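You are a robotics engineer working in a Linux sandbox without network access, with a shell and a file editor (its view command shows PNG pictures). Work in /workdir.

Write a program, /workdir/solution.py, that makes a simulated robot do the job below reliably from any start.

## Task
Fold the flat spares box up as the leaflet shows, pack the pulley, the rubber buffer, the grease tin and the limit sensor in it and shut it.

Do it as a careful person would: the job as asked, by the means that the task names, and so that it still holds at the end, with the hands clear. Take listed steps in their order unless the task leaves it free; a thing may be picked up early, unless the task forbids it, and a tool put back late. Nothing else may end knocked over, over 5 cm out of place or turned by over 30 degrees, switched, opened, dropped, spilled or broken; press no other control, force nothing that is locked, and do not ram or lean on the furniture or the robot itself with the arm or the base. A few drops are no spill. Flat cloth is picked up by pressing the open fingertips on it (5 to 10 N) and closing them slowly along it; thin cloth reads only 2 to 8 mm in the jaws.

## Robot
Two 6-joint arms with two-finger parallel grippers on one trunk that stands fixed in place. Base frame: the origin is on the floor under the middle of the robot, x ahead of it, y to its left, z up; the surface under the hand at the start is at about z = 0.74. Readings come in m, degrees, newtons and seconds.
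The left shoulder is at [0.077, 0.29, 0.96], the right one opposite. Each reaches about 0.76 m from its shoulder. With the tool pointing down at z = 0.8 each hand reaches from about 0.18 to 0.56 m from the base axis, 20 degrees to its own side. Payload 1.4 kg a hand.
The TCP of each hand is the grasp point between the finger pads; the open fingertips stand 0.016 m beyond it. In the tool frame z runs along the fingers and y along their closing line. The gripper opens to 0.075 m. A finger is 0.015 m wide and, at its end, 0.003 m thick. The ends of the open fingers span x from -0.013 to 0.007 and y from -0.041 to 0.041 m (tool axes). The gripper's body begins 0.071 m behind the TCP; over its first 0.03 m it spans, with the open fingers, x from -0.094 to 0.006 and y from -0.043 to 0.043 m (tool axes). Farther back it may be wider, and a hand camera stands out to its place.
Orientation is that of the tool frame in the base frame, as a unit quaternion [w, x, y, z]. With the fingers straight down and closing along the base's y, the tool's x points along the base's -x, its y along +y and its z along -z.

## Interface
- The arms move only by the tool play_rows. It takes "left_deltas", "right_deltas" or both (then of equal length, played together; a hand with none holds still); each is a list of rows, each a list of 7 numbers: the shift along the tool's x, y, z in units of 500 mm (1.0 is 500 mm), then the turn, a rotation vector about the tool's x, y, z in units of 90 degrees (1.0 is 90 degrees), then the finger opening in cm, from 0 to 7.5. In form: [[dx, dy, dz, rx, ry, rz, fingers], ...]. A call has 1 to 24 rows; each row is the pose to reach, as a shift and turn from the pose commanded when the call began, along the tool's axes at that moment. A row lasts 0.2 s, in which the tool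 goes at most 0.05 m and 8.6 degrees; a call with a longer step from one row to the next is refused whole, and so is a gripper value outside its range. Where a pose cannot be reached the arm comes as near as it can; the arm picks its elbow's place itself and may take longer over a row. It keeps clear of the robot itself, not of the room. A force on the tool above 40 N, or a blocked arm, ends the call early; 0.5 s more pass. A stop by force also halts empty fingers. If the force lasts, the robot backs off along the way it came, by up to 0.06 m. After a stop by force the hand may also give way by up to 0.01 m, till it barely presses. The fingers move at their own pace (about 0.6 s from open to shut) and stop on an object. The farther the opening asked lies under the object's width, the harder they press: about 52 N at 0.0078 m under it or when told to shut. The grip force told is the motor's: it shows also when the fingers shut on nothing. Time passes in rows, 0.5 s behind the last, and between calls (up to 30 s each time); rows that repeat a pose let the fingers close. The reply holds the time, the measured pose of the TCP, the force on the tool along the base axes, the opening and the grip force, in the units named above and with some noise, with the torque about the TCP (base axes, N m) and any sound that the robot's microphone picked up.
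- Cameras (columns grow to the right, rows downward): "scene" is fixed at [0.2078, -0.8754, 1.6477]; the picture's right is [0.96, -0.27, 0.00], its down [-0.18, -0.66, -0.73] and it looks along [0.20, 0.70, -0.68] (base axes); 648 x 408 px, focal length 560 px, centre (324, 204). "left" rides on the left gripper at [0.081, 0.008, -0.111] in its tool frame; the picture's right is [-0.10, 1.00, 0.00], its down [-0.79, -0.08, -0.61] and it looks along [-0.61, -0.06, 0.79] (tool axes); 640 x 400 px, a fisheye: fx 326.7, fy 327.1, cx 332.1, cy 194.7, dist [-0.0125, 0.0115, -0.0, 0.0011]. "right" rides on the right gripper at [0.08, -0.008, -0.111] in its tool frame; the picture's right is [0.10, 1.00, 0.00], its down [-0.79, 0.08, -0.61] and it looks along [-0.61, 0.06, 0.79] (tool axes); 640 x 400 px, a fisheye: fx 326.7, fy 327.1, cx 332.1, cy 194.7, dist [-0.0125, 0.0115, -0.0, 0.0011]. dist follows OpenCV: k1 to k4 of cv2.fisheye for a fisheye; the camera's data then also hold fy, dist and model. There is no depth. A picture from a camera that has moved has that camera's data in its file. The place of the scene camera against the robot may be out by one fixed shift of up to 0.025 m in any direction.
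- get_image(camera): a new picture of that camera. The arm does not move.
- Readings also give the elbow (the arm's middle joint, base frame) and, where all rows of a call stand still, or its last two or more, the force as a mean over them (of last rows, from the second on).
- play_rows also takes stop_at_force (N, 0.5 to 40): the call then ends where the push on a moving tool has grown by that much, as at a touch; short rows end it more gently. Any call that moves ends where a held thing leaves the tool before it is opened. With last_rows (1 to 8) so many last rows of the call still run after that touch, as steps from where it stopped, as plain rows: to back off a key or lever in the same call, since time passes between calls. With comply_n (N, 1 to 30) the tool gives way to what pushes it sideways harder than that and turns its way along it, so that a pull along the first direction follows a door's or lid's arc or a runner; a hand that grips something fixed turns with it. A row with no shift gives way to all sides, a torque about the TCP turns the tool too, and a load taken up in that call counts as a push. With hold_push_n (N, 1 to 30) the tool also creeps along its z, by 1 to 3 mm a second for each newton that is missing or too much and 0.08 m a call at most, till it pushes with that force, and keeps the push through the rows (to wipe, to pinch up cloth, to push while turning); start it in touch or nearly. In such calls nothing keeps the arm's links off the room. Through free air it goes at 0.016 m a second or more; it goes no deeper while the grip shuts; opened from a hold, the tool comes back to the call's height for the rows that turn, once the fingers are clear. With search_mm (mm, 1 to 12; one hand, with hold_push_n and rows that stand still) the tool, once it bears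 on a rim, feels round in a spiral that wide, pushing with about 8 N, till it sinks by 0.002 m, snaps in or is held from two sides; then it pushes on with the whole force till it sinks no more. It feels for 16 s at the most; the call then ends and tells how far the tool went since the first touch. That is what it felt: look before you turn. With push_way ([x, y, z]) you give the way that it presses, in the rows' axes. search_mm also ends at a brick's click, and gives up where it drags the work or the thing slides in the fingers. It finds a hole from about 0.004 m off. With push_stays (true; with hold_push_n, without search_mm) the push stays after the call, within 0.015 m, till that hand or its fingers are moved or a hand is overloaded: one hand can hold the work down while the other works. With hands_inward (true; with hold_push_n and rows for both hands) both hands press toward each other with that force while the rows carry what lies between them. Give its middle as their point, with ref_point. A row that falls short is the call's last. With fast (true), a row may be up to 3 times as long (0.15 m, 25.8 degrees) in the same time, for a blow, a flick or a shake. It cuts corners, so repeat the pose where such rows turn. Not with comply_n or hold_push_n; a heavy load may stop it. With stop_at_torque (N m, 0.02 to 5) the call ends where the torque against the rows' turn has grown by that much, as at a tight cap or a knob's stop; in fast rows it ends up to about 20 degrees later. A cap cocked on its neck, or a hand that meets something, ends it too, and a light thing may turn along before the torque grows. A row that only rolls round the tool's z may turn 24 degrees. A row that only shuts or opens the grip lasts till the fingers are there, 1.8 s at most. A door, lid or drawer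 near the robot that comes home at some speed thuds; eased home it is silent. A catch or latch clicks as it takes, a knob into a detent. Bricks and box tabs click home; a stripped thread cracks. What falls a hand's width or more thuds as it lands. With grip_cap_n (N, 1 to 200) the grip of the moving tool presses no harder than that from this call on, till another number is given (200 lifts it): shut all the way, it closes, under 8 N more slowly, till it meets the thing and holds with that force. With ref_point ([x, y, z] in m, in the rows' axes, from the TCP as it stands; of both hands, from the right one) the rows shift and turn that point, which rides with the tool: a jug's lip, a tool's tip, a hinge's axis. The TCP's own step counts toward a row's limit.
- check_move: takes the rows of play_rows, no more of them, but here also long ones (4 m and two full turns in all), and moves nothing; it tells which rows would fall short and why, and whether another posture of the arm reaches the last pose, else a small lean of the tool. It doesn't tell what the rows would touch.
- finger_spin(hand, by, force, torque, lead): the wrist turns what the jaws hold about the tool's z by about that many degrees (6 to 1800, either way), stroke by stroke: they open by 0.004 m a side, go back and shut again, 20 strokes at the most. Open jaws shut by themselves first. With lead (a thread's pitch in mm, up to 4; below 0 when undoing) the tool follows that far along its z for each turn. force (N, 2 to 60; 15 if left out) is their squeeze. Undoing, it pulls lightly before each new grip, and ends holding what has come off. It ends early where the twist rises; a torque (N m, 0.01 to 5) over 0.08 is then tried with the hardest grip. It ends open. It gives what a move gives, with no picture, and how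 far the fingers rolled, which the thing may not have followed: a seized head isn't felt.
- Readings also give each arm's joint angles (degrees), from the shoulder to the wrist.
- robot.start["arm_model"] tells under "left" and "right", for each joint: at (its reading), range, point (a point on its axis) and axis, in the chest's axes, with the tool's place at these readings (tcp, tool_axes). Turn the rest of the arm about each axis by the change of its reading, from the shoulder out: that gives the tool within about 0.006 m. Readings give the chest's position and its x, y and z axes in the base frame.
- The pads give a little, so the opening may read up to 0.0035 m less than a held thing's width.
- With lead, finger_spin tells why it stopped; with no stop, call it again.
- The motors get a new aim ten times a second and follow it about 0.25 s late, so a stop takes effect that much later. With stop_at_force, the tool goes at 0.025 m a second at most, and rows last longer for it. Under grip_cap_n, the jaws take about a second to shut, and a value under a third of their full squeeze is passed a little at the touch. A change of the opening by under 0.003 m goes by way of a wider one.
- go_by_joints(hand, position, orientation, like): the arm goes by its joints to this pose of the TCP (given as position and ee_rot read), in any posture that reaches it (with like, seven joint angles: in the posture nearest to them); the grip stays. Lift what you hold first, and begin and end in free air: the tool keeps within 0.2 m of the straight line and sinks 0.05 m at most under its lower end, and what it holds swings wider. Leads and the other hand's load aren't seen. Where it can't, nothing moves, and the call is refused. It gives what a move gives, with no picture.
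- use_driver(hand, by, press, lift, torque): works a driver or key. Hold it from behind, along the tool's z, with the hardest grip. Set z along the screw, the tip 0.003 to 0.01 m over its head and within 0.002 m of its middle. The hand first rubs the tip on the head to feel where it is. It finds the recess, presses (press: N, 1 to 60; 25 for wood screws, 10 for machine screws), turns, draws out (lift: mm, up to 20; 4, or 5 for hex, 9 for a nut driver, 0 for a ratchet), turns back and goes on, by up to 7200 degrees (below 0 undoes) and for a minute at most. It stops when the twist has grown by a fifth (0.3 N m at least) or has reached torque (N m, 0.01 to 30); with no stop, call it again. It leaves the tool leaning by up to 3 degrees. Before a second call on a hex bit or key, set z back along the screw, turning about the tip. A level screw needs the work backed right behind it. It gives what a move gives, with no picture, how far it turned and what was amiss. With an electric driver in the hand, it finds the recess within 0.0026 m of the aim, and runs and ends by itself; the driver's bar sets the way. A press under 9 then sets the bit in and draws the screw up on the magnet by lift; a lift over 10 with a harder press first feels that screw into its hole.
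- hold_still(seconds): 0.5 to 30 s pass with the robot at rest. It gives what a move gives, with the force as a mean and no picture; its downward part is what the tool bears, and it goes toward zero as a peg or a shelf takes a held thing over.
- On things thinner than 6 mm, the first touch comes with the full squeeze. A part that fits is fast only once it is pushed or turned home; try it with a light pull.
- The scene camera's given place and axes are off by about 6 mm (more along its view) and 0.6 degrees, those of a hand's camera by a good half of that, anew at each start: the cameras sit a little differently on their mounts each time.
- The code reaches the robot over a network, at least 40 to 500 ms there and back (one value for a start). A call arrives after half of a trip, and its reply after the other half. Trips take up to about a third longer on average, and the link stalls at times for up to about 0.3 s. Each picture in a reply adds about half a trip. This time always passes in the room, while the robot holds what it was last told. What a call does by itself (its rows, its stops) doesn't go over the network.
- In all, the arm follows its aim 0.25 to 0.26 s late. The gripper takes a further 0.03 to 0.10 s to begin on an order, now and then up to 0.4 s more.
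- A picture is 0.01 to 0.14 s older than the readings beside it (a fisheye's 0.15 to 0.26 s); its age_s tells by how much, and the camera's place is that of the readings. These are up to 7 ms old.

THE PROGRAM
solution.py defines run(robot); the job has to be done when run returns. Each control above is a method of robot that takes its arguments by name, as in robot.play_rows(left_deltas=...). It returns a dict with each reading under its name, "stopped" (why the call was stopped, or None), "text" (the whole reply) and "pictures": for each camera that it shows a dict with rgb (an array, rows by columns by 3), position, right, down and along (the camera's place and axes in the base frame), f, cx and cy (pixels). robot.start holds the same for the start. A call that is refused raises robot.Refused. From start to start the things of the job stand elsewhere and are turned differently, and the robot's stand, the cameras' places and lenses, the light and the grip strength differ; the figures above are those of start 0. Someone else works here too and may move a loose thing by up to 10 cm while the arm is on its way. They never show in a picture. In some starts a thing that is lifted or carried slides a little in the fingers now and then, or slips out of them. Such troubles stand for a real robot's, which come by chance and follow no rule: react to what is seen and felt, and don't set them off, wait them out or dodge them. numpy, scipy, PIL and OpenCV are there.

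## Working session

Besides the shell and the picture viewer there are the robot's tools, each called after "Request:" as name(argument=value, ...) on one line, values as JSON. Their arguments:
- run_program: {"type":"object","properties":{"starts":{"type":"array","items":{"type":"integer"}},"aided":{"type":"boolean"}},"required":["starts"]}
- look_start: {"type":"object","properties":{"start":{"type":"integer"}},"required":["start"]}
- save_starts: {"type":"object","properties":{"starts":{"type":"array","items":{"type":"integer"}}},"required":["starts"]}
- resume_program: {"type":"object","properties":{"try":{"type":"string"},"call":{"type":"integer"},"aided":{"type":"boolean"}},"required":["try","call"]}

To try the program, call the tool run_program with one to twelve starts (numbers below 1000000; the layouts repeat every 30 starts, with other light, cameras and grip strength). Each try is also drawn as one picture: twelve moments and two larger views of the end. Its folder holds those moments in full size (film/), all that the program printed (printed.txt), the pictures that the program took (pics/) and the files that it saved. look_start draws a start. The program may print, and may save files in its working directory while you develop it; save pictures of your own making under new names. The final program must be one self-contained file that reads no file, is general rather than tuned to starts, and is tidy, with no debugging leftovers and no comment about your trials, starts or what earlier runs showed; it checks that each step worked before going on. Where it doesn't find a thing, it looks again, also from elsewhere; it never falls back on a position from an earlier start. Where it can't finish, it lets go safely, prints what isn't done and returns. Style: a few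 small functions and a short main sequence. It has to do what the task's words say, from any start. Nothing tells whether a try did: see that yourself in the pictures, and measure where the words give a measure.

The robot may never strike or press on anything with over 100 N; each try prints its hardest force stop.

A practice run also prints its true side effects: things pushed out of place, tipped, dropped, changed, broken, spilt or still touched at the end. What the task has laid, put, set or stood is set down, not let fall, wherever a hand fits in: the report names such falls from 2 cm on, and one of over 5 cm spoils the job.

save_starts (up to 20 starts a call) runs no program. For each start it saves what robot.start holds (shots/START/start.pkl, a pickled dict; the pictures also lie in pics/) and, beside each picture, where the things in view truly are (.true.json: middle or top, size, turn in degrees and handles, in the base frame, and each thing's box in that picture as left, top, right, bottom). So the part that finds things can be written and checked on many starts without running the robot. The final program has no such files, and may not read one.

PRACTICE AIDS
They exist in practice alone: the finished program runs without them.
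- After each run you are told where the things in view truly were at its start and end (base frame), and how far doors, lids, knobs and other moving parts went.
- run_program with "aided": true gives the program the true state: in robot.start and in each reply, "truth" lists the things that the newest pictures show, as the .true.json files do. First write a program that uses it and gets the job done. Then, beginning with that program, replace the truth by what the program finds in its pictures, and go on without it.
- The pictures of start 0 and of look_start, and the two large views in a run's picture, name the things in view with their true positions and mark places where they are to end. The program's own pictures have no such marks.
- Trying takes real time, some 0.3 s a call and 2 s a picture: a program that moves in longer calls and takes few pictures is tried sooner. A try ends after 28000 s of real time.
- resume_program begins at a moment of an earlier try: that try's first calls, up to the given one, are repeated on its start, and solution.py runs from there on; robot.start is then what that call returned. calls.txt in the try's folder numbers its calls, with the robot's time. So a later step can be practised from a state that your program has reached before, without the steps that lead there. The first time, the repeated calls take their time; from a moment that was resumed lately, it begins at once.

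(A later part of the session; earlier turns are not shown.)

```bash
cd /workdir; cat src/f_fold.py
```

```text
# ---------------------------------------------------------------- holding and sliding the box

def drag_blank(bot, goal):
    """Slides the flat blank with the fingertips of both hands, which go farther than the card since the arms give."""
    spots, start = {bot.left: (0, .11 if bot.box['front wall'] < 10 else .01, CARD), bot.right: (0, -.15, CARD)}, bot.box.pose

    def way(arm, share, press=0, rows=1):
        pull = apply(goal, spots[arm]) - apply(start, spots[arm])
        beyond = pull * [.25 if pull[0] > 0 else .1, .06, 0] + .016 * pull / max(norm(pull), .012)
        return Way(pose(apply(between(start, goal, share), spots[arm]) + share * beyond) @ DOWN, 0, -press * UP, rows)

    count = max(3, *(steps(way(arm, 0).tip, way(arm, 1).tip, .017, 8) for arm in spots))
    bot.move({arm: [raised(arm.way, .02), raised(way(arm, 0), .04)] for arm in spots})
    bot.move({arm: [raised(way(arm, 0), -.001), way(arm, 0, 8, 2)] for arm in spots}, speed=.06, settle=0)
    bot.move({arm: [way(arm, (k + 1) / count, 8) for k in range(count)] for arm in spots}, hold_push_n=5)
    bot.move({arm: [way(arm, 1, -2, 8), raised(way(arm, 1), .09)] for arm in spots})
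    bot.box.state[:3], bot.station = (*goal[:2, 3], bearing(goal[:, 0])), goal
    for arm in spots:
        arm.in_step = False
        bot.hover(arm, [arm.way])
        bot.look(arm)


def place_blank(bot):
    """Brings the blank square before the robot, with table all round it for the fingers."""
    goal = pose(nearest_room(bot.free & (GRID[..., 0] > .18), np.array([.352, .03]), .14, .12, .3, .195))
    clear_way(bot, goal)
    within = .016 if bot.box['near side'] < 40 else .03
    insist('the blank could not be slid into place', lambda: bot.box.lies_at(goal, within), lambda: drag_blank(bot, goal))
    bot.station = bot.box.pose


def inspect(bot, arm, y, expected=()):
    """Looks down on the box from above this place along it."""
    bot.go(arm, Way(bot.box.pose @ shift(.03, y, .12) @ DOWN, .075))
    bot.look(arm, expected)


def hold_down(bot, arm, place, lean, force):
    def way():
        return Way(bot.box.pose @ shift(*place) @ rx(lean) @ DOWN, 0, -force * UP, 3)

    bot.go(arm, backed(way(), .07))
    bot.look(arm)
    bot.move({arm: [backed(way(), .02), raised(way(), -.001), raised(way(), -.001), way()]}, speed=.08)


def let_up(bot, arm):
    bot.move({arm: [Way(arm.way.tip, rows=2), backed(arm.way, .07)]}, settle=0)


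def wall_grip(place, height, opening):
    return Way(place @ shift(0, .073, height) @ DOWN, opening)


def slide_box(bot, goal):
    """Takes the box by its front wall and slides it; the left hand keeps hold."""
    arm = bot.left
    clear_way(bot, goal)
    bot.park(bot.right)
    bot.go(arm, wall_grip(bot.box.pose, .08, .04))
    bot.look(arm)
    bot.move({arm: [wall_grip(bot.box.pose, .06, .04), wall_grip(bot.box.pose, .025, .04)]})
    bot.move({arm: [wall_grip(bot.box.pose, .025, 0)]}, settle=3, grip_cap_n=12)
    bot.move({arm: [wall_grip(goal, .025, 0)]}, speed=.1, settle=2)
    bot.box.state[:3], bot.station = (*goal[:2, 3], bearing(goal[:, 0])), goal


def release_wall(bot):
    free = Way(bot.left.way.tip, .04, rows=3)
    bot.hover(bot.left, [free, raised(free, .06)], grip_cap_n=200)
    bot.look(bot.left)


# ---------------------------------------------------------------- folding

# How a hand works on a panel: its place along the crease, its turn and roll, how far the edge is pried up, the
# crease's moment, how far the panel is bent, and the angles between which it has to come to rest.
Fold = namedtuple('Fold', 'along turn roll pried moment top least most')
FOLDS = {
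    'inner wall': Fold(0, 0, 0, 42, 0, 0, 0, 0),
    'far side': Fold(-.044, 0, -17, 37, .2, 150, 62, 80),
    'near side': Fold(.044, 180, 17, 37, .2, 150, 62, 80),
    'far wing': Fold(.033, 180, 24, 39, .26, 168, 84, 96),
    'near wing': Fold(-.033, 0, -24, 39, .26, 168, 84, 96),
    'flap': Fold(0, 180, 0, 39, .125, 116, 45, 65),
}


def fold_frame(box, name):
    return box.pose @ CREASES[name] @ shift(x=FOLDS[name].along)


def outer_finger(box, name, y, z, lead, opening):
    """The hand's pose with its outer fingertip at (y, z) from a crease, and lower than the inner one by `lead`."""
    fold = FOLDS[name]
    corner = fold_frame(box, name) @ shift(0, y, z + .005 * abs(sin(fold.roll)))
    return corner @ rx(-lead) @ shift(y=-opening / 2) @ ry(fold.roll) @ rz(fold.turn) @ DOWN


def over_panel(box, name):
    """From where the lifted edge of a panel shows against the table."""
    return Way(outer_finger(box, name, PANELS[name].length + .008, .05, 0, .06) @ shift(x=.035), .06)


def pry(bot, arm, name):
    """Sets one fingertip against a flat panel's edge, slides the other over the card up to its crease, pinches and
    tips the edge up."""
    box, fold, length = bot.box, FOLDS[name], PANELS[name].length
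    frame, opening = fold_frame(box, name), min(.075, length + .028)

    def way(gap, height, inward=0, down=0, rows=1):
        return Way(outer_finger(box, name, length + gap, height - CARD / 2, 5.5, opening), opening,
                   frame[:3, :3] @ (0, -inward, -down), rows)

    bot.hover(arm, [way(.009, .015)], grip_cap_n=11)
    height = .001
    for _ in range(4):
        bot.braced(arm, [way(.009, height + .003), way(.008, height), way(-.001, height, rows=2), way(0, height, 3, 0, 2)], speed=.06)
        gap = -arm.lag() @ frame[:3, 1]
        if abs(gap) < .004:
            break
        height += .0008 * np.sign(gap)      # the finger stuck on the table, or went over the edge
        bot.braced(arm, [way(gap, height + .004)], settle=0)
    bot.braced(arm, [way(0, 0, 3, 2), way(0, 0, 3, 17, 2)], speed=.06)
    for down in (17, 13, 9):
        bot.move({arm: [way(0, 0, 2, down)._replace(grip=length + .001)]}, settle=3)
        if arm.width < length + .007:
            break
    width = arm.width
    pivot = frame @ shift(0, length - width - .001, CARD / 2)
    start = outer_finger(box, name, length, -CARD / 2, np.degrees(CARD / width), width)
    top = bearing((length * cos(fold.pried) + width - length, length * sin(fold.pried)))
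    ways = [Way(pivot @ rx(angle) @ inv(pivot) @ start, 0, -17 * UP) for angle in np.linspace(4, top, 6)]
    bot.braced(arm, ways[:1], settle=0)
    bot.braced(arm, ways, grip_cap_n=22)
    free = Way(arm.way.tip, min(.075, arm.width + .014), rows=2)
    bot.hover(arm, [free._replace(force=.7 * arm.way.force, rows=1), free, raised(free, .025), over_panel(box, name)],
              grip_cap_n=200)
    bot.look(arm, {name: 8})


def lift_edge(bot, arm, name):
    """Pries until a fingertip fits under the edge."""
    bot.go(arm, over_panel(bot.box, name))
    bot.look(arm, {name: bot.box[name]})
    insist(f'the edge of the {name} could not be lifted', lambda: bot.box[name] > 7.5,
           lambda: pry(bot, arm, name), 6)


def sweep(bot, arm, name):
    """Gets a fingertip under the lifted edge and bends the panel far past upright, since card springs back."""
    box, fold, length, start = bot.box, FOLDS[name], PANELS[name].length, bot.box[name]
    bite, opening = np.clip(length * sin(start) + .0005, .003, .007), .05

    def at(y, z, lead, force=(0, 0, 0), rows=1):
        return Way(outer_finger(box, name, y, z, lead, opening), opening, fold_frame(box, name)[:3, :3] @ force, rows)

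    def way(angle, back=0., up=0., push=1):
        outward, onward = rx(angle)[:3, 1], rx(angle)[:3, 2]
        moment = fold.moment * np.interp(angle, [0, 20, 90], [0, .65, .8]) * np.clip((angle - start) / 15, 0, 1)
        force = onward * moment / length - outward * np.interp(angle, [20, 50, 80], [6, 4, 0])
        return at(length * cos(angle) + CARD / 2 * sin(angle) + back,
                  length * sin(angle) - np.interp(angle, [start, max(60, start + 1)], [bite, .0135]) + up,
                  np.interp(angle, [60, 120], [8, 3]), force * push)

    bot.hover(arm, [way(start, .007, .025, 0)])
    bot.braced(arm, [way(start, .007, -.001, 0), way(start, 0, -.001, 0), way(start, 0, -.001)._replace(rows=2)], speed=.06)
    bot.braced(arm, [way(angle) for angle in np.linspace(start, 90, 11)[1:]])
    if fold.top < 120:
        bot.braced(arm, [way(97), way(fold.top - 6)], settle=2)
        bot.braced(arm, [way(90, push=0), way(70, push=0), way(55, .006, .035, 0)])
    else:
        y, z, push = -.6 * length, .48 * length, .83 * fold.moment / length
        ways = [at(-.3 * length, .62 * length, 4, (0, -1.3 * push, -1), 2)]
        for _ in range(3):
            bot.braced(arm, ways + [at(y, z, 3, (0, -push, -3), 2)])
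            lag = (inv(fold_frame(box, name)) @ arm.tip())[1, 3] + opening / 2 - y
            ways, push = [], push + np.clip(300 * lag, -3, 3)
            if lag < .004:
                break
        low = y * np.tan(np.radians(fold.top))
        bot.braced(arm, [at(y, z, 3, (0, -push, -3), 2), at(y, low, 3, (0, -.6 * push, -9), 4)], settle=2)
        bot.braced(arm, [at(y, z, 3, rows=3), at(0, .7 * length, 5, rows=2), at(.012, length + .025, 5)])
    bot.look(arm, {name: (fold.least + fold.most) / 2})


def raise_panel(bot, arm, name):
    def act():
        if bot.box[name] < 40:
            lift_edge(bot, arm, name)
        sweep(bot, arm, name)

    insist(f'the {name} is not up', lambda: bot.box[name] > FOLDS[name].least, act, 4)


def fold_sides(bot):
    """The inner wall's edge is pried up first, while there is still room for the hand."""
    place_blank(bot)
    if bot.box['inner wall'] < 7.5:
        hold_down(bot, bot.right, (0, -.16, CARD), 15, 14)
        lift_edge(bot, bot.left, 'inner wall')
        let_up(bot, bot.right)
    hold_down(bot, bot.right, (-.008, -.052, CARD), 21, 20)
    for name in ('far side', 'near side'):
        raise_panel(bot, bot.left, name)
    let_up(bot, bot.right)


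def push_ear(bot, arm, name):
    """Takes an ear round with the closed fingers; its side gives way a little."""
    box, side, start = bot.box, PANELS[name].parent, bot.box[name]
    far, front = 1 if 'far' in name else -1, 1 if 'front' in name else -1

    def way(angle, back=0., up=0., push=1):
        ear = box.crease(name, {side: np.interp(angle, [30, 110], [box[side], 88])}) @ rx(angle)
        tip = pose(apply(ear, (far * .002, .036, -.0063 - back)) + up * UP, box.pose[:3, :3]) @ rx(-10 * front) @ rz(20 * front)
        return Way(tip @ DOWN, 0, ear[:3, 2] * push * np.clip((angle - start) / 20, 0, 1))

    bot.go(arm, way(start, .018, .05, 0))
    bot.look(arm)
    bot.move({arm: [way(start, .018, 0, 0)] + [way(angle) for angle in np.linspace(start, 138, 11)]}, speed=.1, settle=2)
    bot.hover(arm, [way(angle, push=0) for angle in (120, 105, 90)] + [way(90, .004, .06, 0)], speed=.1)
    bot.look(arm, {name: 70, side: box[side] - 3})


def hold_base(bot):
    """The right hand holds the base down while the left one works on the front."""
    bot.go(bot.left, Way(bot.box.pose @ shift(.09, .12, .09) @ rx(-10) @ DOWN))
    hold_down(bot, bot.right, (0, -.03, CARD), 15, 18)


def fold_ears(bot):
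    def fold_pair(arm, end):
        for name in (f'far {end} ear', f'near {end} ear'):
            insist(f'the {name} is not in', lambda: bot.box[name] > 52, lambda: push_ear(bot, arm, name))

    place_blank(bot)
    bot.park(bot.right)
    hold_down(bot, bot.left, (0, .055, CARD), -18, 14)
    fold_pair(bot.right, 'back')
    let_up(bot, bot.left)
    hold_base(bot)
    fold_pair(bot.left, 'front')


LOCKED = {'far side': 89, 'near side': 89, 'far front ear': 90, 'near front ear': 90, 'front wall': 89.5, 'inner wall': 180}
SPRUNG = {'far side': 81, 'near side': 81, 'far front ear': 80, 'near front ear': 80, 'inner wall': 100}


def on_inner_wall(wall, roll, reach=.0458):
    """A point on the inner wall's face and the way that it folds, in the frame of the front wall's crease."""
    top, rest = split_roll(roll)
    inner = rx(wall) @ shift(y=.0471) @ rx(top) @ shift(y=.0069) @ rx(rest)
    return apply(inner, (0, reach, -CARD / 2)), inner[:3, 2]


def raise_front_wall(bot):
    """Curls the front wall up from its free edge."""
    box, arm, opening = bot.box, bot.left, .025

    def way(wall, roll, back=0., up=0., push=1):
        frame, (edge, onward), slope = box.crease('front wall'), on_inner_wall(wall, roll), wall + roll
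        bite = np.clip(on_inner_wall(*start)[0][2], .003, .011)
        force = onward * np.interp(roll - start[1], [0, 25], [0, 2.4]) - rx(slope)[:3, 1] * np.interp(slope, [40, 100, 130], [4, 2, 0])
        tip = pose(edge - bite * rx(max(slope, 70))[:3, 1] + (0, back, up)) @ rx(-np.interp(slope, [60, 150], [20, 8]))
        return Way(frame @ tip @ shift(y=-opening / 2) @ DOWN, opening, frame[:3, :3] @ force * push)

    start = box['front wall'], box['inner wall']
    bot.go(arm, way(*start, .02, .05, 0))
    bot.look(arm, {'inner wall': box['inner wall']})
    start = box['front wall'], box['inner wall']
    bot.braced(arm, [way(*start, .012, .02, 0), way(*start, .012, -.001, 0), way(*start, 0, -.001, 0),
                     way(*start, 0, -.001)._replace(rows=2)], speed=.06)
    curl = [(start[0] + 1, start[1] + 8), (3, 32), (5, 45), (7, 60), (10, 75), (15, 90), (25, 100), (40, 102), (55, 100)]
    bot.braced(arm, [way(*angles) for angles in curl if sum(angles) > sum(start)], speed=.1)
    bot.braced(arm, [way(*angles, push=0) for angles in ((50, 80), (40, 60), (30, 45))] + [way(25, 40, .02, .04, 0)])
    bot.look(arm, {'front wall': 25, 'inner wall': 45})


def pinch_side(bot, name):
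    """The right hand sets a side upright and holds it. Gives the way points to let go by."""
    arm, far = bot.right, 1 if 'far' in name else -1

    def way(out, height, opening, rows=1):
        return Way(bot.box.pose @ shift(far * (.0715 + out), -.05, height) @ ry(-2 * far) @ rx(22) @ rz(90) @ DOWN, opening, rows=rows)

    bot.go(arm, way(.006, .075, .045))
    bot.move({arm: [way(.006, .022, .045)]}, speed=.1)
    bot.move({arm: [way(0, .022, 0, 3)]}, settle=2, grip_cap_n=25)
    return [way(.003, .022, .04, 2), way(.003, .075, .04)]


def on_double_wall(box, opening, rows=2):
    return Way(box.pose @ shift(.018, .0725, .021) @ ry(13) @ DOWN, opening, -6 * UP, rows)


def roll_inner_wall(bot):
    """One fingertip on the inner wall stands the front wall up till the other meets that. The two then pinch across
    the corner and roll the inner wall over the ears."""
    box, arm = bot.box, bot.left
    frame, start = box.crease('front wall') @ shift(x=.018), (box['front wall'], box['inner wall'])

    def way(wall, roll, inward=0, down=0, back=0., rows=1):
        roll = max(roll, start[1])
        inner = on_inner_wall(wall, roll, .021)[0] + (0, back + np.interp(wall + roll, [90, 140], [.003, 0]), 0)
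        span = apply(rx(wall), (0, .026, -CARD / 2)) - inner if wall > 85 else (0, .029, -.029)
        tip = frame @ pose(inner + np.divide(span, 2)) @ rx(bearing(span[1:])) @ DOWN
        return Way(tip, norm(span), frame[:3, :3] @ (0, -inward, -down), rows)

    bot.go(arm, way(*start, back=.025), height=.12)
    bot.braced(arm, [way(*start)] + [way(*angles, 4) for angles in np.linspace(start, (75, 62), 5)[1:]], speed=.08)
    bot.braced(arm, [way(86, 70, 3, 2, rows=2), way(90, 80, 2, 3, rows=3)], speed=.06)
    let_up(bot, bot.right)
    bot.move({bot.right: pinch_side(bot, 'far side')}, grip_cap_n=200)
    release = pinch_side(bot, 'near side')
    bot.move({arm: [way(90, roll, 1, 6, rows=2) for roll in (100, 120, 135, 150, 165)] + [on_double_wall(box, .011)]}, speed=.06)
    bot.move({bot.right: release}, grip_cap_n=200)
    box.update(LOCKED)


def press_ridge(bot):
    """While the left hand holds the double wall together, the right one presses its ridge down till the tabs catch."""
    box, arm, pinch = bot.box, bot.right, bot.left.way

    def way(height, force=0, rows=1):
        tip = box.pose @ shift(-.032, .076, height) @ rz(-20) @ rx(50) @ rz(-12) @ shift(y=.0034) @ DOWN
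        return Way(tip, 0, force * np.array([-.1, -.1, -1]), rows)

    bot.go(arm, backed(way(.06), .05), height=.09)
    bot.look(arm)
    bot.move({arm: [way(.065), way(.053)]}, speed=.06)
    bot.move({arm: [way(.052, 10, 3), way(.05, 22, 3), way(.047, 31, 3)]}, speed=.06)
    bot.move({bot.left: [pinch._replace(grip=grip, rows=4) for grip in (.0075, .015)]}, settle=2)
    bot.move({arm: [way(.052, 0, 4), backed(way(.06), .05), raised(backed(way(.06), .12), -.03)]})
    bot.park(arm)
    free = Way(pinch.tip, .04, rows=3)
    bot.hover(bot.left, [free, raised(free, .05)])
    inspect(bot, bot.left, .07, {'front wall': 90})


def seat_tabs(bot):
    """Presses on the wall's top so that the tabs click home."""
    top = Way(bot.box.pose @ shift(0, .071, .051) @ rz(-90) @ DOWN)
    bot.go(bot.left, raised(top, .025))
    bot.move({bot.left: [top] + [Way(top.tip, 0, -force * UP, 3) for force in (6, 14, 22)]}, speed=.06)
    bot.hover(bot.left, [top._replace(rows=2), raised(top, .03)])


def fold_front(bot):
    box = bot.box
    if box['front wall'] < 75:
        if not bot.right.way.force.any():
            place_blank(bot)
            hold_base(bot)
        insist('the front wall is not up', lambda: box['front wall'] + box['inner wall'] > 50, lambda: raise_front_wall(bot))
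        bot.sounds = ''
        roll_inner_wall(bot)
        press_ridge(bot)
        if box['front wall'] < 75:
            box.update(SPRUNG)
            raise Mishap('the inner wall sprang back')
    box.update(LOCKED)
    bot.tracker.fast = set(LOCKED)
    for _ in range(2):
        if bot.sounds.count('click') < 2:
            seat_tabs(bot)


def fold_lid_flaps(bot):
    """The tuck flap is bent less than the wings: its spring against the front wall is what keeps the lid shut."""
    slide_box(bot, pose(nearest_room(bot.free & (GRID[..., 0] > .2), np.array([bot.box['x'], .11]), .125, .1, .3, .095)))
    release_wall(bot)
    hold_down(bot, bot.left, (0, -.15, CARD), -33, 18)
    for name in ('far wing', 'near wing', 'flap'):
        raise_panel(bot, bot.right, name)
    let_up(bot, bot.left)
    bot.park(bot.right)


def crease_back_ear(bot, name):
    """Now that the sides are fast, bends a back ear right over so that it stays square."""
    box, arm, start = bot.box, bot.right, bot.box[name]

    def way(angle, back=0., up=0., push=1):
        ear = box.crease(name) @ rx(angle)
        place = apply(ear, (0, .04, -CARD / 2 - np.interp(angle, [90, 170], [.004, .008]) - back)) + up * UP
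        return Way(pose(place, box.pose[:3, :3]) @ rx(22) @ ry(-22 if 'far' in name else 0) @ DOWN, 0,
                   ear[:3, 2] * push * np.interp(angle, [start, 150, 170], [0, 1.2, 2.5]))

    bot.go(arm, way(start, .015, .05, 0))
    bot.look(arm)
    bot.move({arm: [way(start, .015, 0, 0)] + [way(angle) for angle in np.linspace(start, 174, 9)]}, speed=.1, settle=2)
    bot.hover(arm, [way(angle, push=0) for angle in (153, 131, 110)] + [way(110, .004, .05, 0)], speed=.1)
    bot.look(arm, {name: 90})


def packing_place(bot):
    return pose(nearest_room(bot.free, np.array([.335, 0]), .08, .08, .28, .1))


def square_back_ears(bot):
    slide_box(bot, packing_place(bot))
    for name in ('far back ear', 'near back ear'):
        insist(f'the {name} is not square', lambda: bot.box[name] > 79, lambda: crease_back_ear(bot, name))
    bot.park(bot.right)
    release_wall(bot)


def centre_box(bot):
    if not bot.box.lies_at(packing_place(bot), .02):
        slide_box(bot, packing_place(bot))
        release_wall(bot)


def pack(bot):
    """The parts that need the most lean take the far slots."""
    def in_box(name):
        return apply(inv(bot.box.pose), bot.parts[name].place)

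    centre_box(bot)
    for name in sorted(loose_parts(bot), key=lambda name: -choose_grasp(bot, name)[2]):
        insist(f'the {name} is not packed', lambda: abs(in_box(name)[:2]).max() < .065,
               lambda: carry(bot, name), 6)
        bot.packed[name] = in_box(name)
```

```bash
cd /workdir; cat src/d_work.py src/g_shut.py
```

```text
# ---------------------------------------------------------------- moving and looking

class Worker:
    """Both arms with their cameras, and what is known of the box, the parts and the table."""

    def __init__(self, robot):
        self.robot, self.tracker = robot, Tracker()
        self.left, self.right = self.arms = [Arm(name, robot.start, self.tracker.state[errors])
                                             for name, errors in Tracker.ARMS.items()]
        self.box, self.parts, self.packed, self.sounds = self.tracker.box, {}, {}, ''
        self.free = self.station = None      # the free table, and where the box was last put

    def note(self, reply):
        for arm in self.arms:
            arm.read(reply)
        self.sounds += reply['text']
        return reply

    def move(self, plans, speed=.2, settle=1, **options):
        """Takes the arms through their way points together."""
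        paths = {arm: arm.rows(ways, speed) for arm, ways in plans.items()}
        rows = [{arm: path[min(k, len(path) - 1)] for arm, path in paths.items()}
                for k in range(max(map(len, paths.values())) + settle)]
        upsets = 0
        while rows:
            batch = [row for row in rows[:24] if len(row) == len(rows[0])]
            deltas = {arm.name + '_deltas': [arm.delta(*row[arm]) for row in batch] for arm in batch[0]}
            reply = self.note(self.robot.play_rows(**deltas, **options))
            cut = re.search(r'(?:stopped in|out of reach[^:]*:) row (\d+)', reply['text'])
            played, upsets = int(cut[1]) if cut else len(batch), upsets + bool(cut or reply['stopped'])
            rows, last = rows[played:], batch[played - 1]
            for arm in last:
                arm.commanded = last[arm][0]
                arm.in_step &= arm.name + ' hand out of reach' not in reply['text']
            if upsets > 8 or reply['stopped'] and 'left the tool' not in reply['text']:
                for arm in self.arms:
                    arm.commanded, arm.way, arm.in_step = arm.reading, Way(arm.tip(), arm.way.grip), False
                raise Mishap('a move was stopped')
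            if reply['stopped']:        # card that springs off a finger stops both arms too: take up their aims again
                aims = {arm: last.get(arm, (arm.commanded, arm.way.grip)) for arm in self.arms}
                count = max(2, *(steps(arm.reading, T, .048, 8.4) for arm, (T, _) in aims.items()))
                rows = [{arm: (between(arm.reading, T, (k + 1) / count), grip) for arm, (T, grip) in aims.items()}
                        for k in range(count)] + rows
                for arm in self.arms:
                    arm.commanded, arm.in_step = arm.reading, False

    def hover(self, arm, ways, **options):
        """A move that ends in free air. Rows are relative, so after a stop or a shortfall the pose is given in full."""
        self.move({arm: ways}, **options)
        if not arm.in_step:
            T, q = arm.command(ways[-1].tip, np.zeros(3), arm.q)
            x, y, z, w = Rotation.from_matrix(T[:3, :3]).as_quat()
            try:
                self.note(self.robot.go_by_joints(hand=arm.name, position=T[:3, 3].tolist(), orientation=[w, x, y, z],
                                                  like=np.insert(np.degrees(q), 2, 0).tolist()))
            except self.robot.Refused:
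                return
            arm.commanded, arm.way, arm.in_step = T, ways[-1], True

    def go(self, arm, way, height=.075, **options):
        """To a way point in free air; a long way leads over everything lower than `height`."""
        ways = []
        if norm((arm.way.tip - way.tip)[:2, 3]) > .04:
            ways = [raised(end, TABLE + height - end.tip[2, 3]) for end in (arm.way, way) if end.tip[2, 3] < TABLE + height]
        self.hover(arm, ways + [way], **options)

    def park(self, arm):
        self.go(arm, Way(shift(.32, arm.side * .24, TABLE + .2) @ DOWN, arm.way.grip))

    def braced(self, arm, ways, **options):
        """One hand works while the other, which holds the box down, pushes back."""
        holder = self.left if arm is self.right else self.right
        held = holder.way
        return self.move({arm: ways, holder: [Way(held.tip, held.grip, held.force * UP - .7 * way.force * (1 - UP), way.rows)
                                              for way in ways]}, **options)

    def view(self, arm):
        return View(arm, self.robot.get_image(camera=arm.name)['pictures'][arm.name])

    def look(self, arm, expected=()):
        """Brings the model up to date with a new picture; `expected` gives the angles that were just changed."""
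        self.box.update(expected)
        if not self.tracker.track(self.view(arm), expected) or not self.box.lies_at(self.station, .03):
            raise Mishap('the box is not where it should be')


def raised(way, height):
    return Way(shift(z=height) @ way.tip, way.grip)


def backed(way, length):
    """The way point drawn back along the fingers."""
    return Way(way.tip @ shift(z=-length), way.grip)


def insist(what, done, act, tries=3):
    """Acts until a check holds."""
    for _ in range(tries):
        if done():
            return
        act()
    if not done():
        raise Mishap(what)


# Where the left hand looks from, mirrored for the right: x, y, height, heading, lean.
VIEWPOINTS = [(.24, .16, .22, 0, -3), (.36, .15, .22, 0, 5), (.47, .18, .19, 0, 24), (.38, .16, .14, -65, 5)]


def leaning(place, heading, lean):
    """The hand's pose with the fingers leaning toward a heading."""
    return pose(place) @ rz(heading) @ ry(-lean) @ DOWN


def look_around(bot, viewpoints):
    views = []
    for x, y, height, heading, lean in viewpoints:
        bot.move({arm: [raised(arm.way, max(0, TABLE + .13 - arm.way.tip[2, 3])),
                        Way(leaning((x, arm.side * y, TABLE + height), arm.side * heading, lean), .075)] for arm in bot.arms})
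        views += [bot.view(arm) for arm in bot.arms]
    return views


def loose_parts(bot):
    return [name for name in PARTS if name not in bot.packed]


def note_parts(bot, views, names):
    """Notes where these parts are. Gives those that the views don't show."""
    found = {name: [seen for view in views for seen in sightings(view, name)] for name in names}
    bot.parts.update({name: max(seen, key=lambda s: s.score) for name, seen in found.items() if seen})
    return [name for name in names if not found[name]]


def find_parts(bot, names):
    """Looks from more and more places till all these parts are seen."""
    for viewpoint in VIEWPOINTS[1:3] + [(.42, .13, .15, 0, 6), (.44, .3, .15, 0, 10), (.53, .14, .15, 0, 28), (.54, .28, .15, 0, 30)]:
        if names:
            names = note_parts(bot, look_around(bot, [viewpoint]), names)
    if names:
        raise Mishap('not found: ' + ', '.join(names))


def survey(bot):
    """Calibrates the arms on the flat blank, and finds the parts and the free table."""
    views = look_around(bot, VIEWPOINTS)
    for view in views[2:6]:
        bot.tracker.seat_camera(view)
    if not bot.tracker.calibrate(views):
        views = look_around(bot, [(x + .03, y + .08, *rest) for x, y, *rest in VIEWPOINTS])
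        if not bot.tracker.calibrate(views):
            raise Mishap('the flat box was not found')
    find_parts(bot, note_parts(bot, views, PARTS))
    bot.free, bot.station = free_table(views, bot.box, bot.parts), bot.box.pose


# ---------------------------------------------------------------- shutting the lid

def lid_frame(back, lid):
    """The lid in the frame of the back wall's crease."""
    return rx(back) @ shift(y=.0471) @ rx(lid)


def lid_slope(box):
    return 180 - box['back wall'] - box['lid']


def lift_lid(bot):
    """Lifts the lid by its flap and lowers it again, so that it stays a little off the table."""
    box, arm = bot.box, bot.right

    def way(back, lid, opening=0., pull=0, rows=1):
        frame = box.crease('back wall')
        flap = frame @ lid_frame(back, lid) @ shift(y=.143) @ rx(max(box['flap'], 50) - 90)
        return Way(flap @ shift(z=.02) @ rz(180) @ DOWN, opening, (frame @ rx(back))[:3, 1] * pull, rows)

    bot.go(arm, backed(way(box['back wall'], box['lid'], .05), .06))
    bot.look(arm, {'flap': box['flap']})
    start = box['back wall'], box['lid']
    bot.move({arm: [backed(way(*start, .024), .03), way(*start, .024)]}, speed=.1)
    bot.move({arm: [way(*start)]}, settle=3, grip_cap_n=20)
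    bot.move({arm: [way(*angles, pull=1) for angles in np.linspace(start, (48, 10), 6)[1:]] + [way(34, 8), way(20, 4)]},
             speed=.1)
    free = way(16, 3, .05, rows=3)
    bot.hover(arm, [free, backed(free, .05)], grip_cap_n=200)
    bot.look(arm, {'back wall': 12})


def on_lid(box, slope, reach, tilt):
    """The open right hand on the sloping lid, its middle at `reach` from the crease, tilted so that one finger touches."""
    tip = box.pose @ shift(0, -.0765, .0484) @ rx(slope) @ shift(0, reach, CARD / 2 + .0375 * abs(sin(tilt))) @ rx(tilt)
    return Way(tip @ DOWN, .075)


def across_corner(box, slope, push, press, rows=3):
    """One finger of the right hand holds the sloping lid down and the other one backs the wall."""
    wall, lid = np.array([0, -.0778, .04]), apply(shift(0, -.0765, .0484) @ rx(slope), (0, .055, CARD / 2))
    tip = box.pose @ pose((wall + lid) / 2) @ rx(bearing((lid - wall)[1:])) @ DOWN
    return Way(tip, norm(lid - wall), box.pose[:3, :3] @ (0, push, -press), rows)


def swing_lid(bot):
    """Takes the back wall and the lid over with a finger under the lid's end, then holds the lid near its crease."""
    box, arm = bot.box, bot.right
    frame, start = box.crease('back wall'), (box['back wall'], box['lid'])

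    def way(back, lid, away=0., bite=.032, push=.8):
        panel = lid_frame(back, lid)
        finger = apply(panel, (0, .143, -CARD / 2)) + (0, away, 0) - bite * rx(max(back + lid, 50))[:3, 1]
        return Way(frame @ pose(finger) @ rx(-40) @ shift(y=-.0375) @ rz(180) @ DOWN, .075, (frame @ panel)[:3, 2] * push)

    bot.hover(arm, [way(*start, .04, -.03, 0), way(*start, .016, .03, 0)])
    arc = [(start[0] + 8, start[1] + 2), (45, 5), (60, 7), (77, 9), (88, 16), (90, 26), (90, 38), (90, 48)]
    arc = [(back, max(lid, start[1])) for back, lid in arc if back > start[0]]
    bot.move({arm: [way(*angles) for angles in arc]}, speed=.1)
    bot.move({arm: [on_lid(box, 34, .142, 7), on_lid(box, 31, .087, 6), on_lid(box, 31, .08, -9), on_lid(box, 29, .01, -9),
                    across_corner(box, 28, 0, 1)]}, speed=.08)


def tuck_flap(bot):
    """The left hand bends the flap with a level push near its edge and leads it down behind the front wall."""
    box, left, right = bot.box, bot.left, bot.right

    def finger(y, z, push=0., rows=1):
        return Way(box.pose @ shift(0, y, z) @ rx(-46) @ DOWN, 0, -push * box.pose[:3, 1], rows)

    def corner(slope, push, press, rows=3):
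        return across_corner(box, slope - excess, push, press, rows)

    bot.hover(left, [Way(left.way.tip, rows=2), finger(.082, .054), finger(.125, .085)])
    box['back wall'] = 90
    for aim in (19, 24, 29):
        bot.move({right: [across_corner(box, aim, .5, 2)]}, speed=.06)
        bot.look(left, {'lid': 69})
        if lid_slope(box) > 16:     # the flap's edge clears the wall
            break
    excess = max(0, lid_slope(box) - aim - 3)
    _, y, z = apply(inv(box.pose) @ box.crease('flap') @ rx(box['flap']), (0, .031, -CARD / 2))
    bot.hover(left, [finger(y + .016, z + .018), finger(y + .004, z + .004)], speed=.1)
    bot.move({left: [finger(y, z, rows=2), finger(.06, z, 4.4, 8)],
              right: [right.way._replace(rows=2), across_corner(box, aim + 6, 4.4, 2, 8)]}, settle=2)
    bot.move({left: [finger(.062, .05, 4.4, 6)], right: [corner(13, 4.4, 3, 6), corner(8, 4, 6)]})
    bot.move({left: [finger(.075, .056, rows=3), finger(.125, .085)], right: [corner(7, 1, 5), corner(3, 1.5, 6)]}, speed=.08)
    free = Way(corner(4, 0, 0).tip, .068, rows=3)
    bot.hover(right, [free, raised(free, .07)], speed=.08)
    bot.look(left, {'back wall': 88, 'lid': 90, 'flap': 87})


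def press_lid(bot):
    """Presses the lid's front end down till it is level with the rim."""
    top = Way(bot.box.pose @ shift(0, .05, .0497) @ rx(-20) @ DOWN)
    bot.park(bot.right)
    bot.go(bot.left, raised(top, .04))
    bot.move({bot.left: [top, Way(top.tip, 0, -3 * UP, 2)]}, speed=.06)
    bot.hover(bot.left, [raised(top, .04), Way(bot.box.pose @ shift(0, .125, .085) @ rx(-46) @ DOWN)])
    bot.look(bot.left, {'lid': 92})


def shut(bot):
    if lid_slope(bot.box) > 13:
        centre_box(bot)
        bot.park(bot.right)
        hold_down(bot, bot.left, (0, .072, .0497), -46, 9)
        insist('the lid could not be lifted', lambda: lid_slope(bot.box) < 173, lambda: lift_lid(bot))
        swing_lid(bot)
        tuck_flap(bot)
    if lid_slope(bot.box) < 13:
        press_lid(bot)
    if lid_slope(bot.box) > 6:
        raise Mishap('the lid does not stay shut')


# ---------------------------------------------------------------- the job

def let_go(bot):
    """Eases off, opens and takes both hands up and aside."""
    bot.move({arm: [Way(arm.way.tip, arm.way.grip, rows=3)] for arm in bot.arms})
    free = {arm: Way(shift(z=.004) @ arm.way.tip, np.clip(arm.width + .008, .04, .075), rows=3) for arm in bot.arms}
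    bot.move({arm: [way, raised(way, .06)] for arm, way in free.items()}, grip_cap_n=200)
    for arm in bot.arms:
        bot.park(arm)


STEPS = [survey, fold_sides, fold_ears, fold_front, fold_lid_flaps, square_back_ears, pack, shut]


def start_over(bot, aside):
    """Lets go and looks how things stand."""
    let_go(bot)
    if bot.free is not None:
        views = look_around(bot, [(x, y + aside, *rest) for x, y, *rest in VIEWPOINTS[:3]])
        if not bot.tracker.recover(views):
            raise Mishap('the box was lost from sight')
        bot.station = bot.box.pose
        note_parts(bot, views, loose_parts(bot))


def carry_out(bot, step):
    """Each step goes by the state that it finds, so after a mishap it is begun anew. Gives the last mishap, if all tries fail."""
    for attempt in range(6):
        try:
            if attempt:
                start_over(bot, 0 if attempt % 2 else .04)
            return step(bot)
        except (Mishap, bot.robot.Refused, ValueError) as mishap:
            trouble = mishap
    return trouble


def run(robot):
    bot = Worker(robot)
    for number, step in enumerate(STEPS):
        trouble = carry_out(bot, step)
        if trouble:
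            print(f'Stopped: {trouble}. Not done:', ', '.join(left.__name__.replace('_', ' ') for left in STEPS[number:]))
            break
    carry_out(bot, let_go)
```

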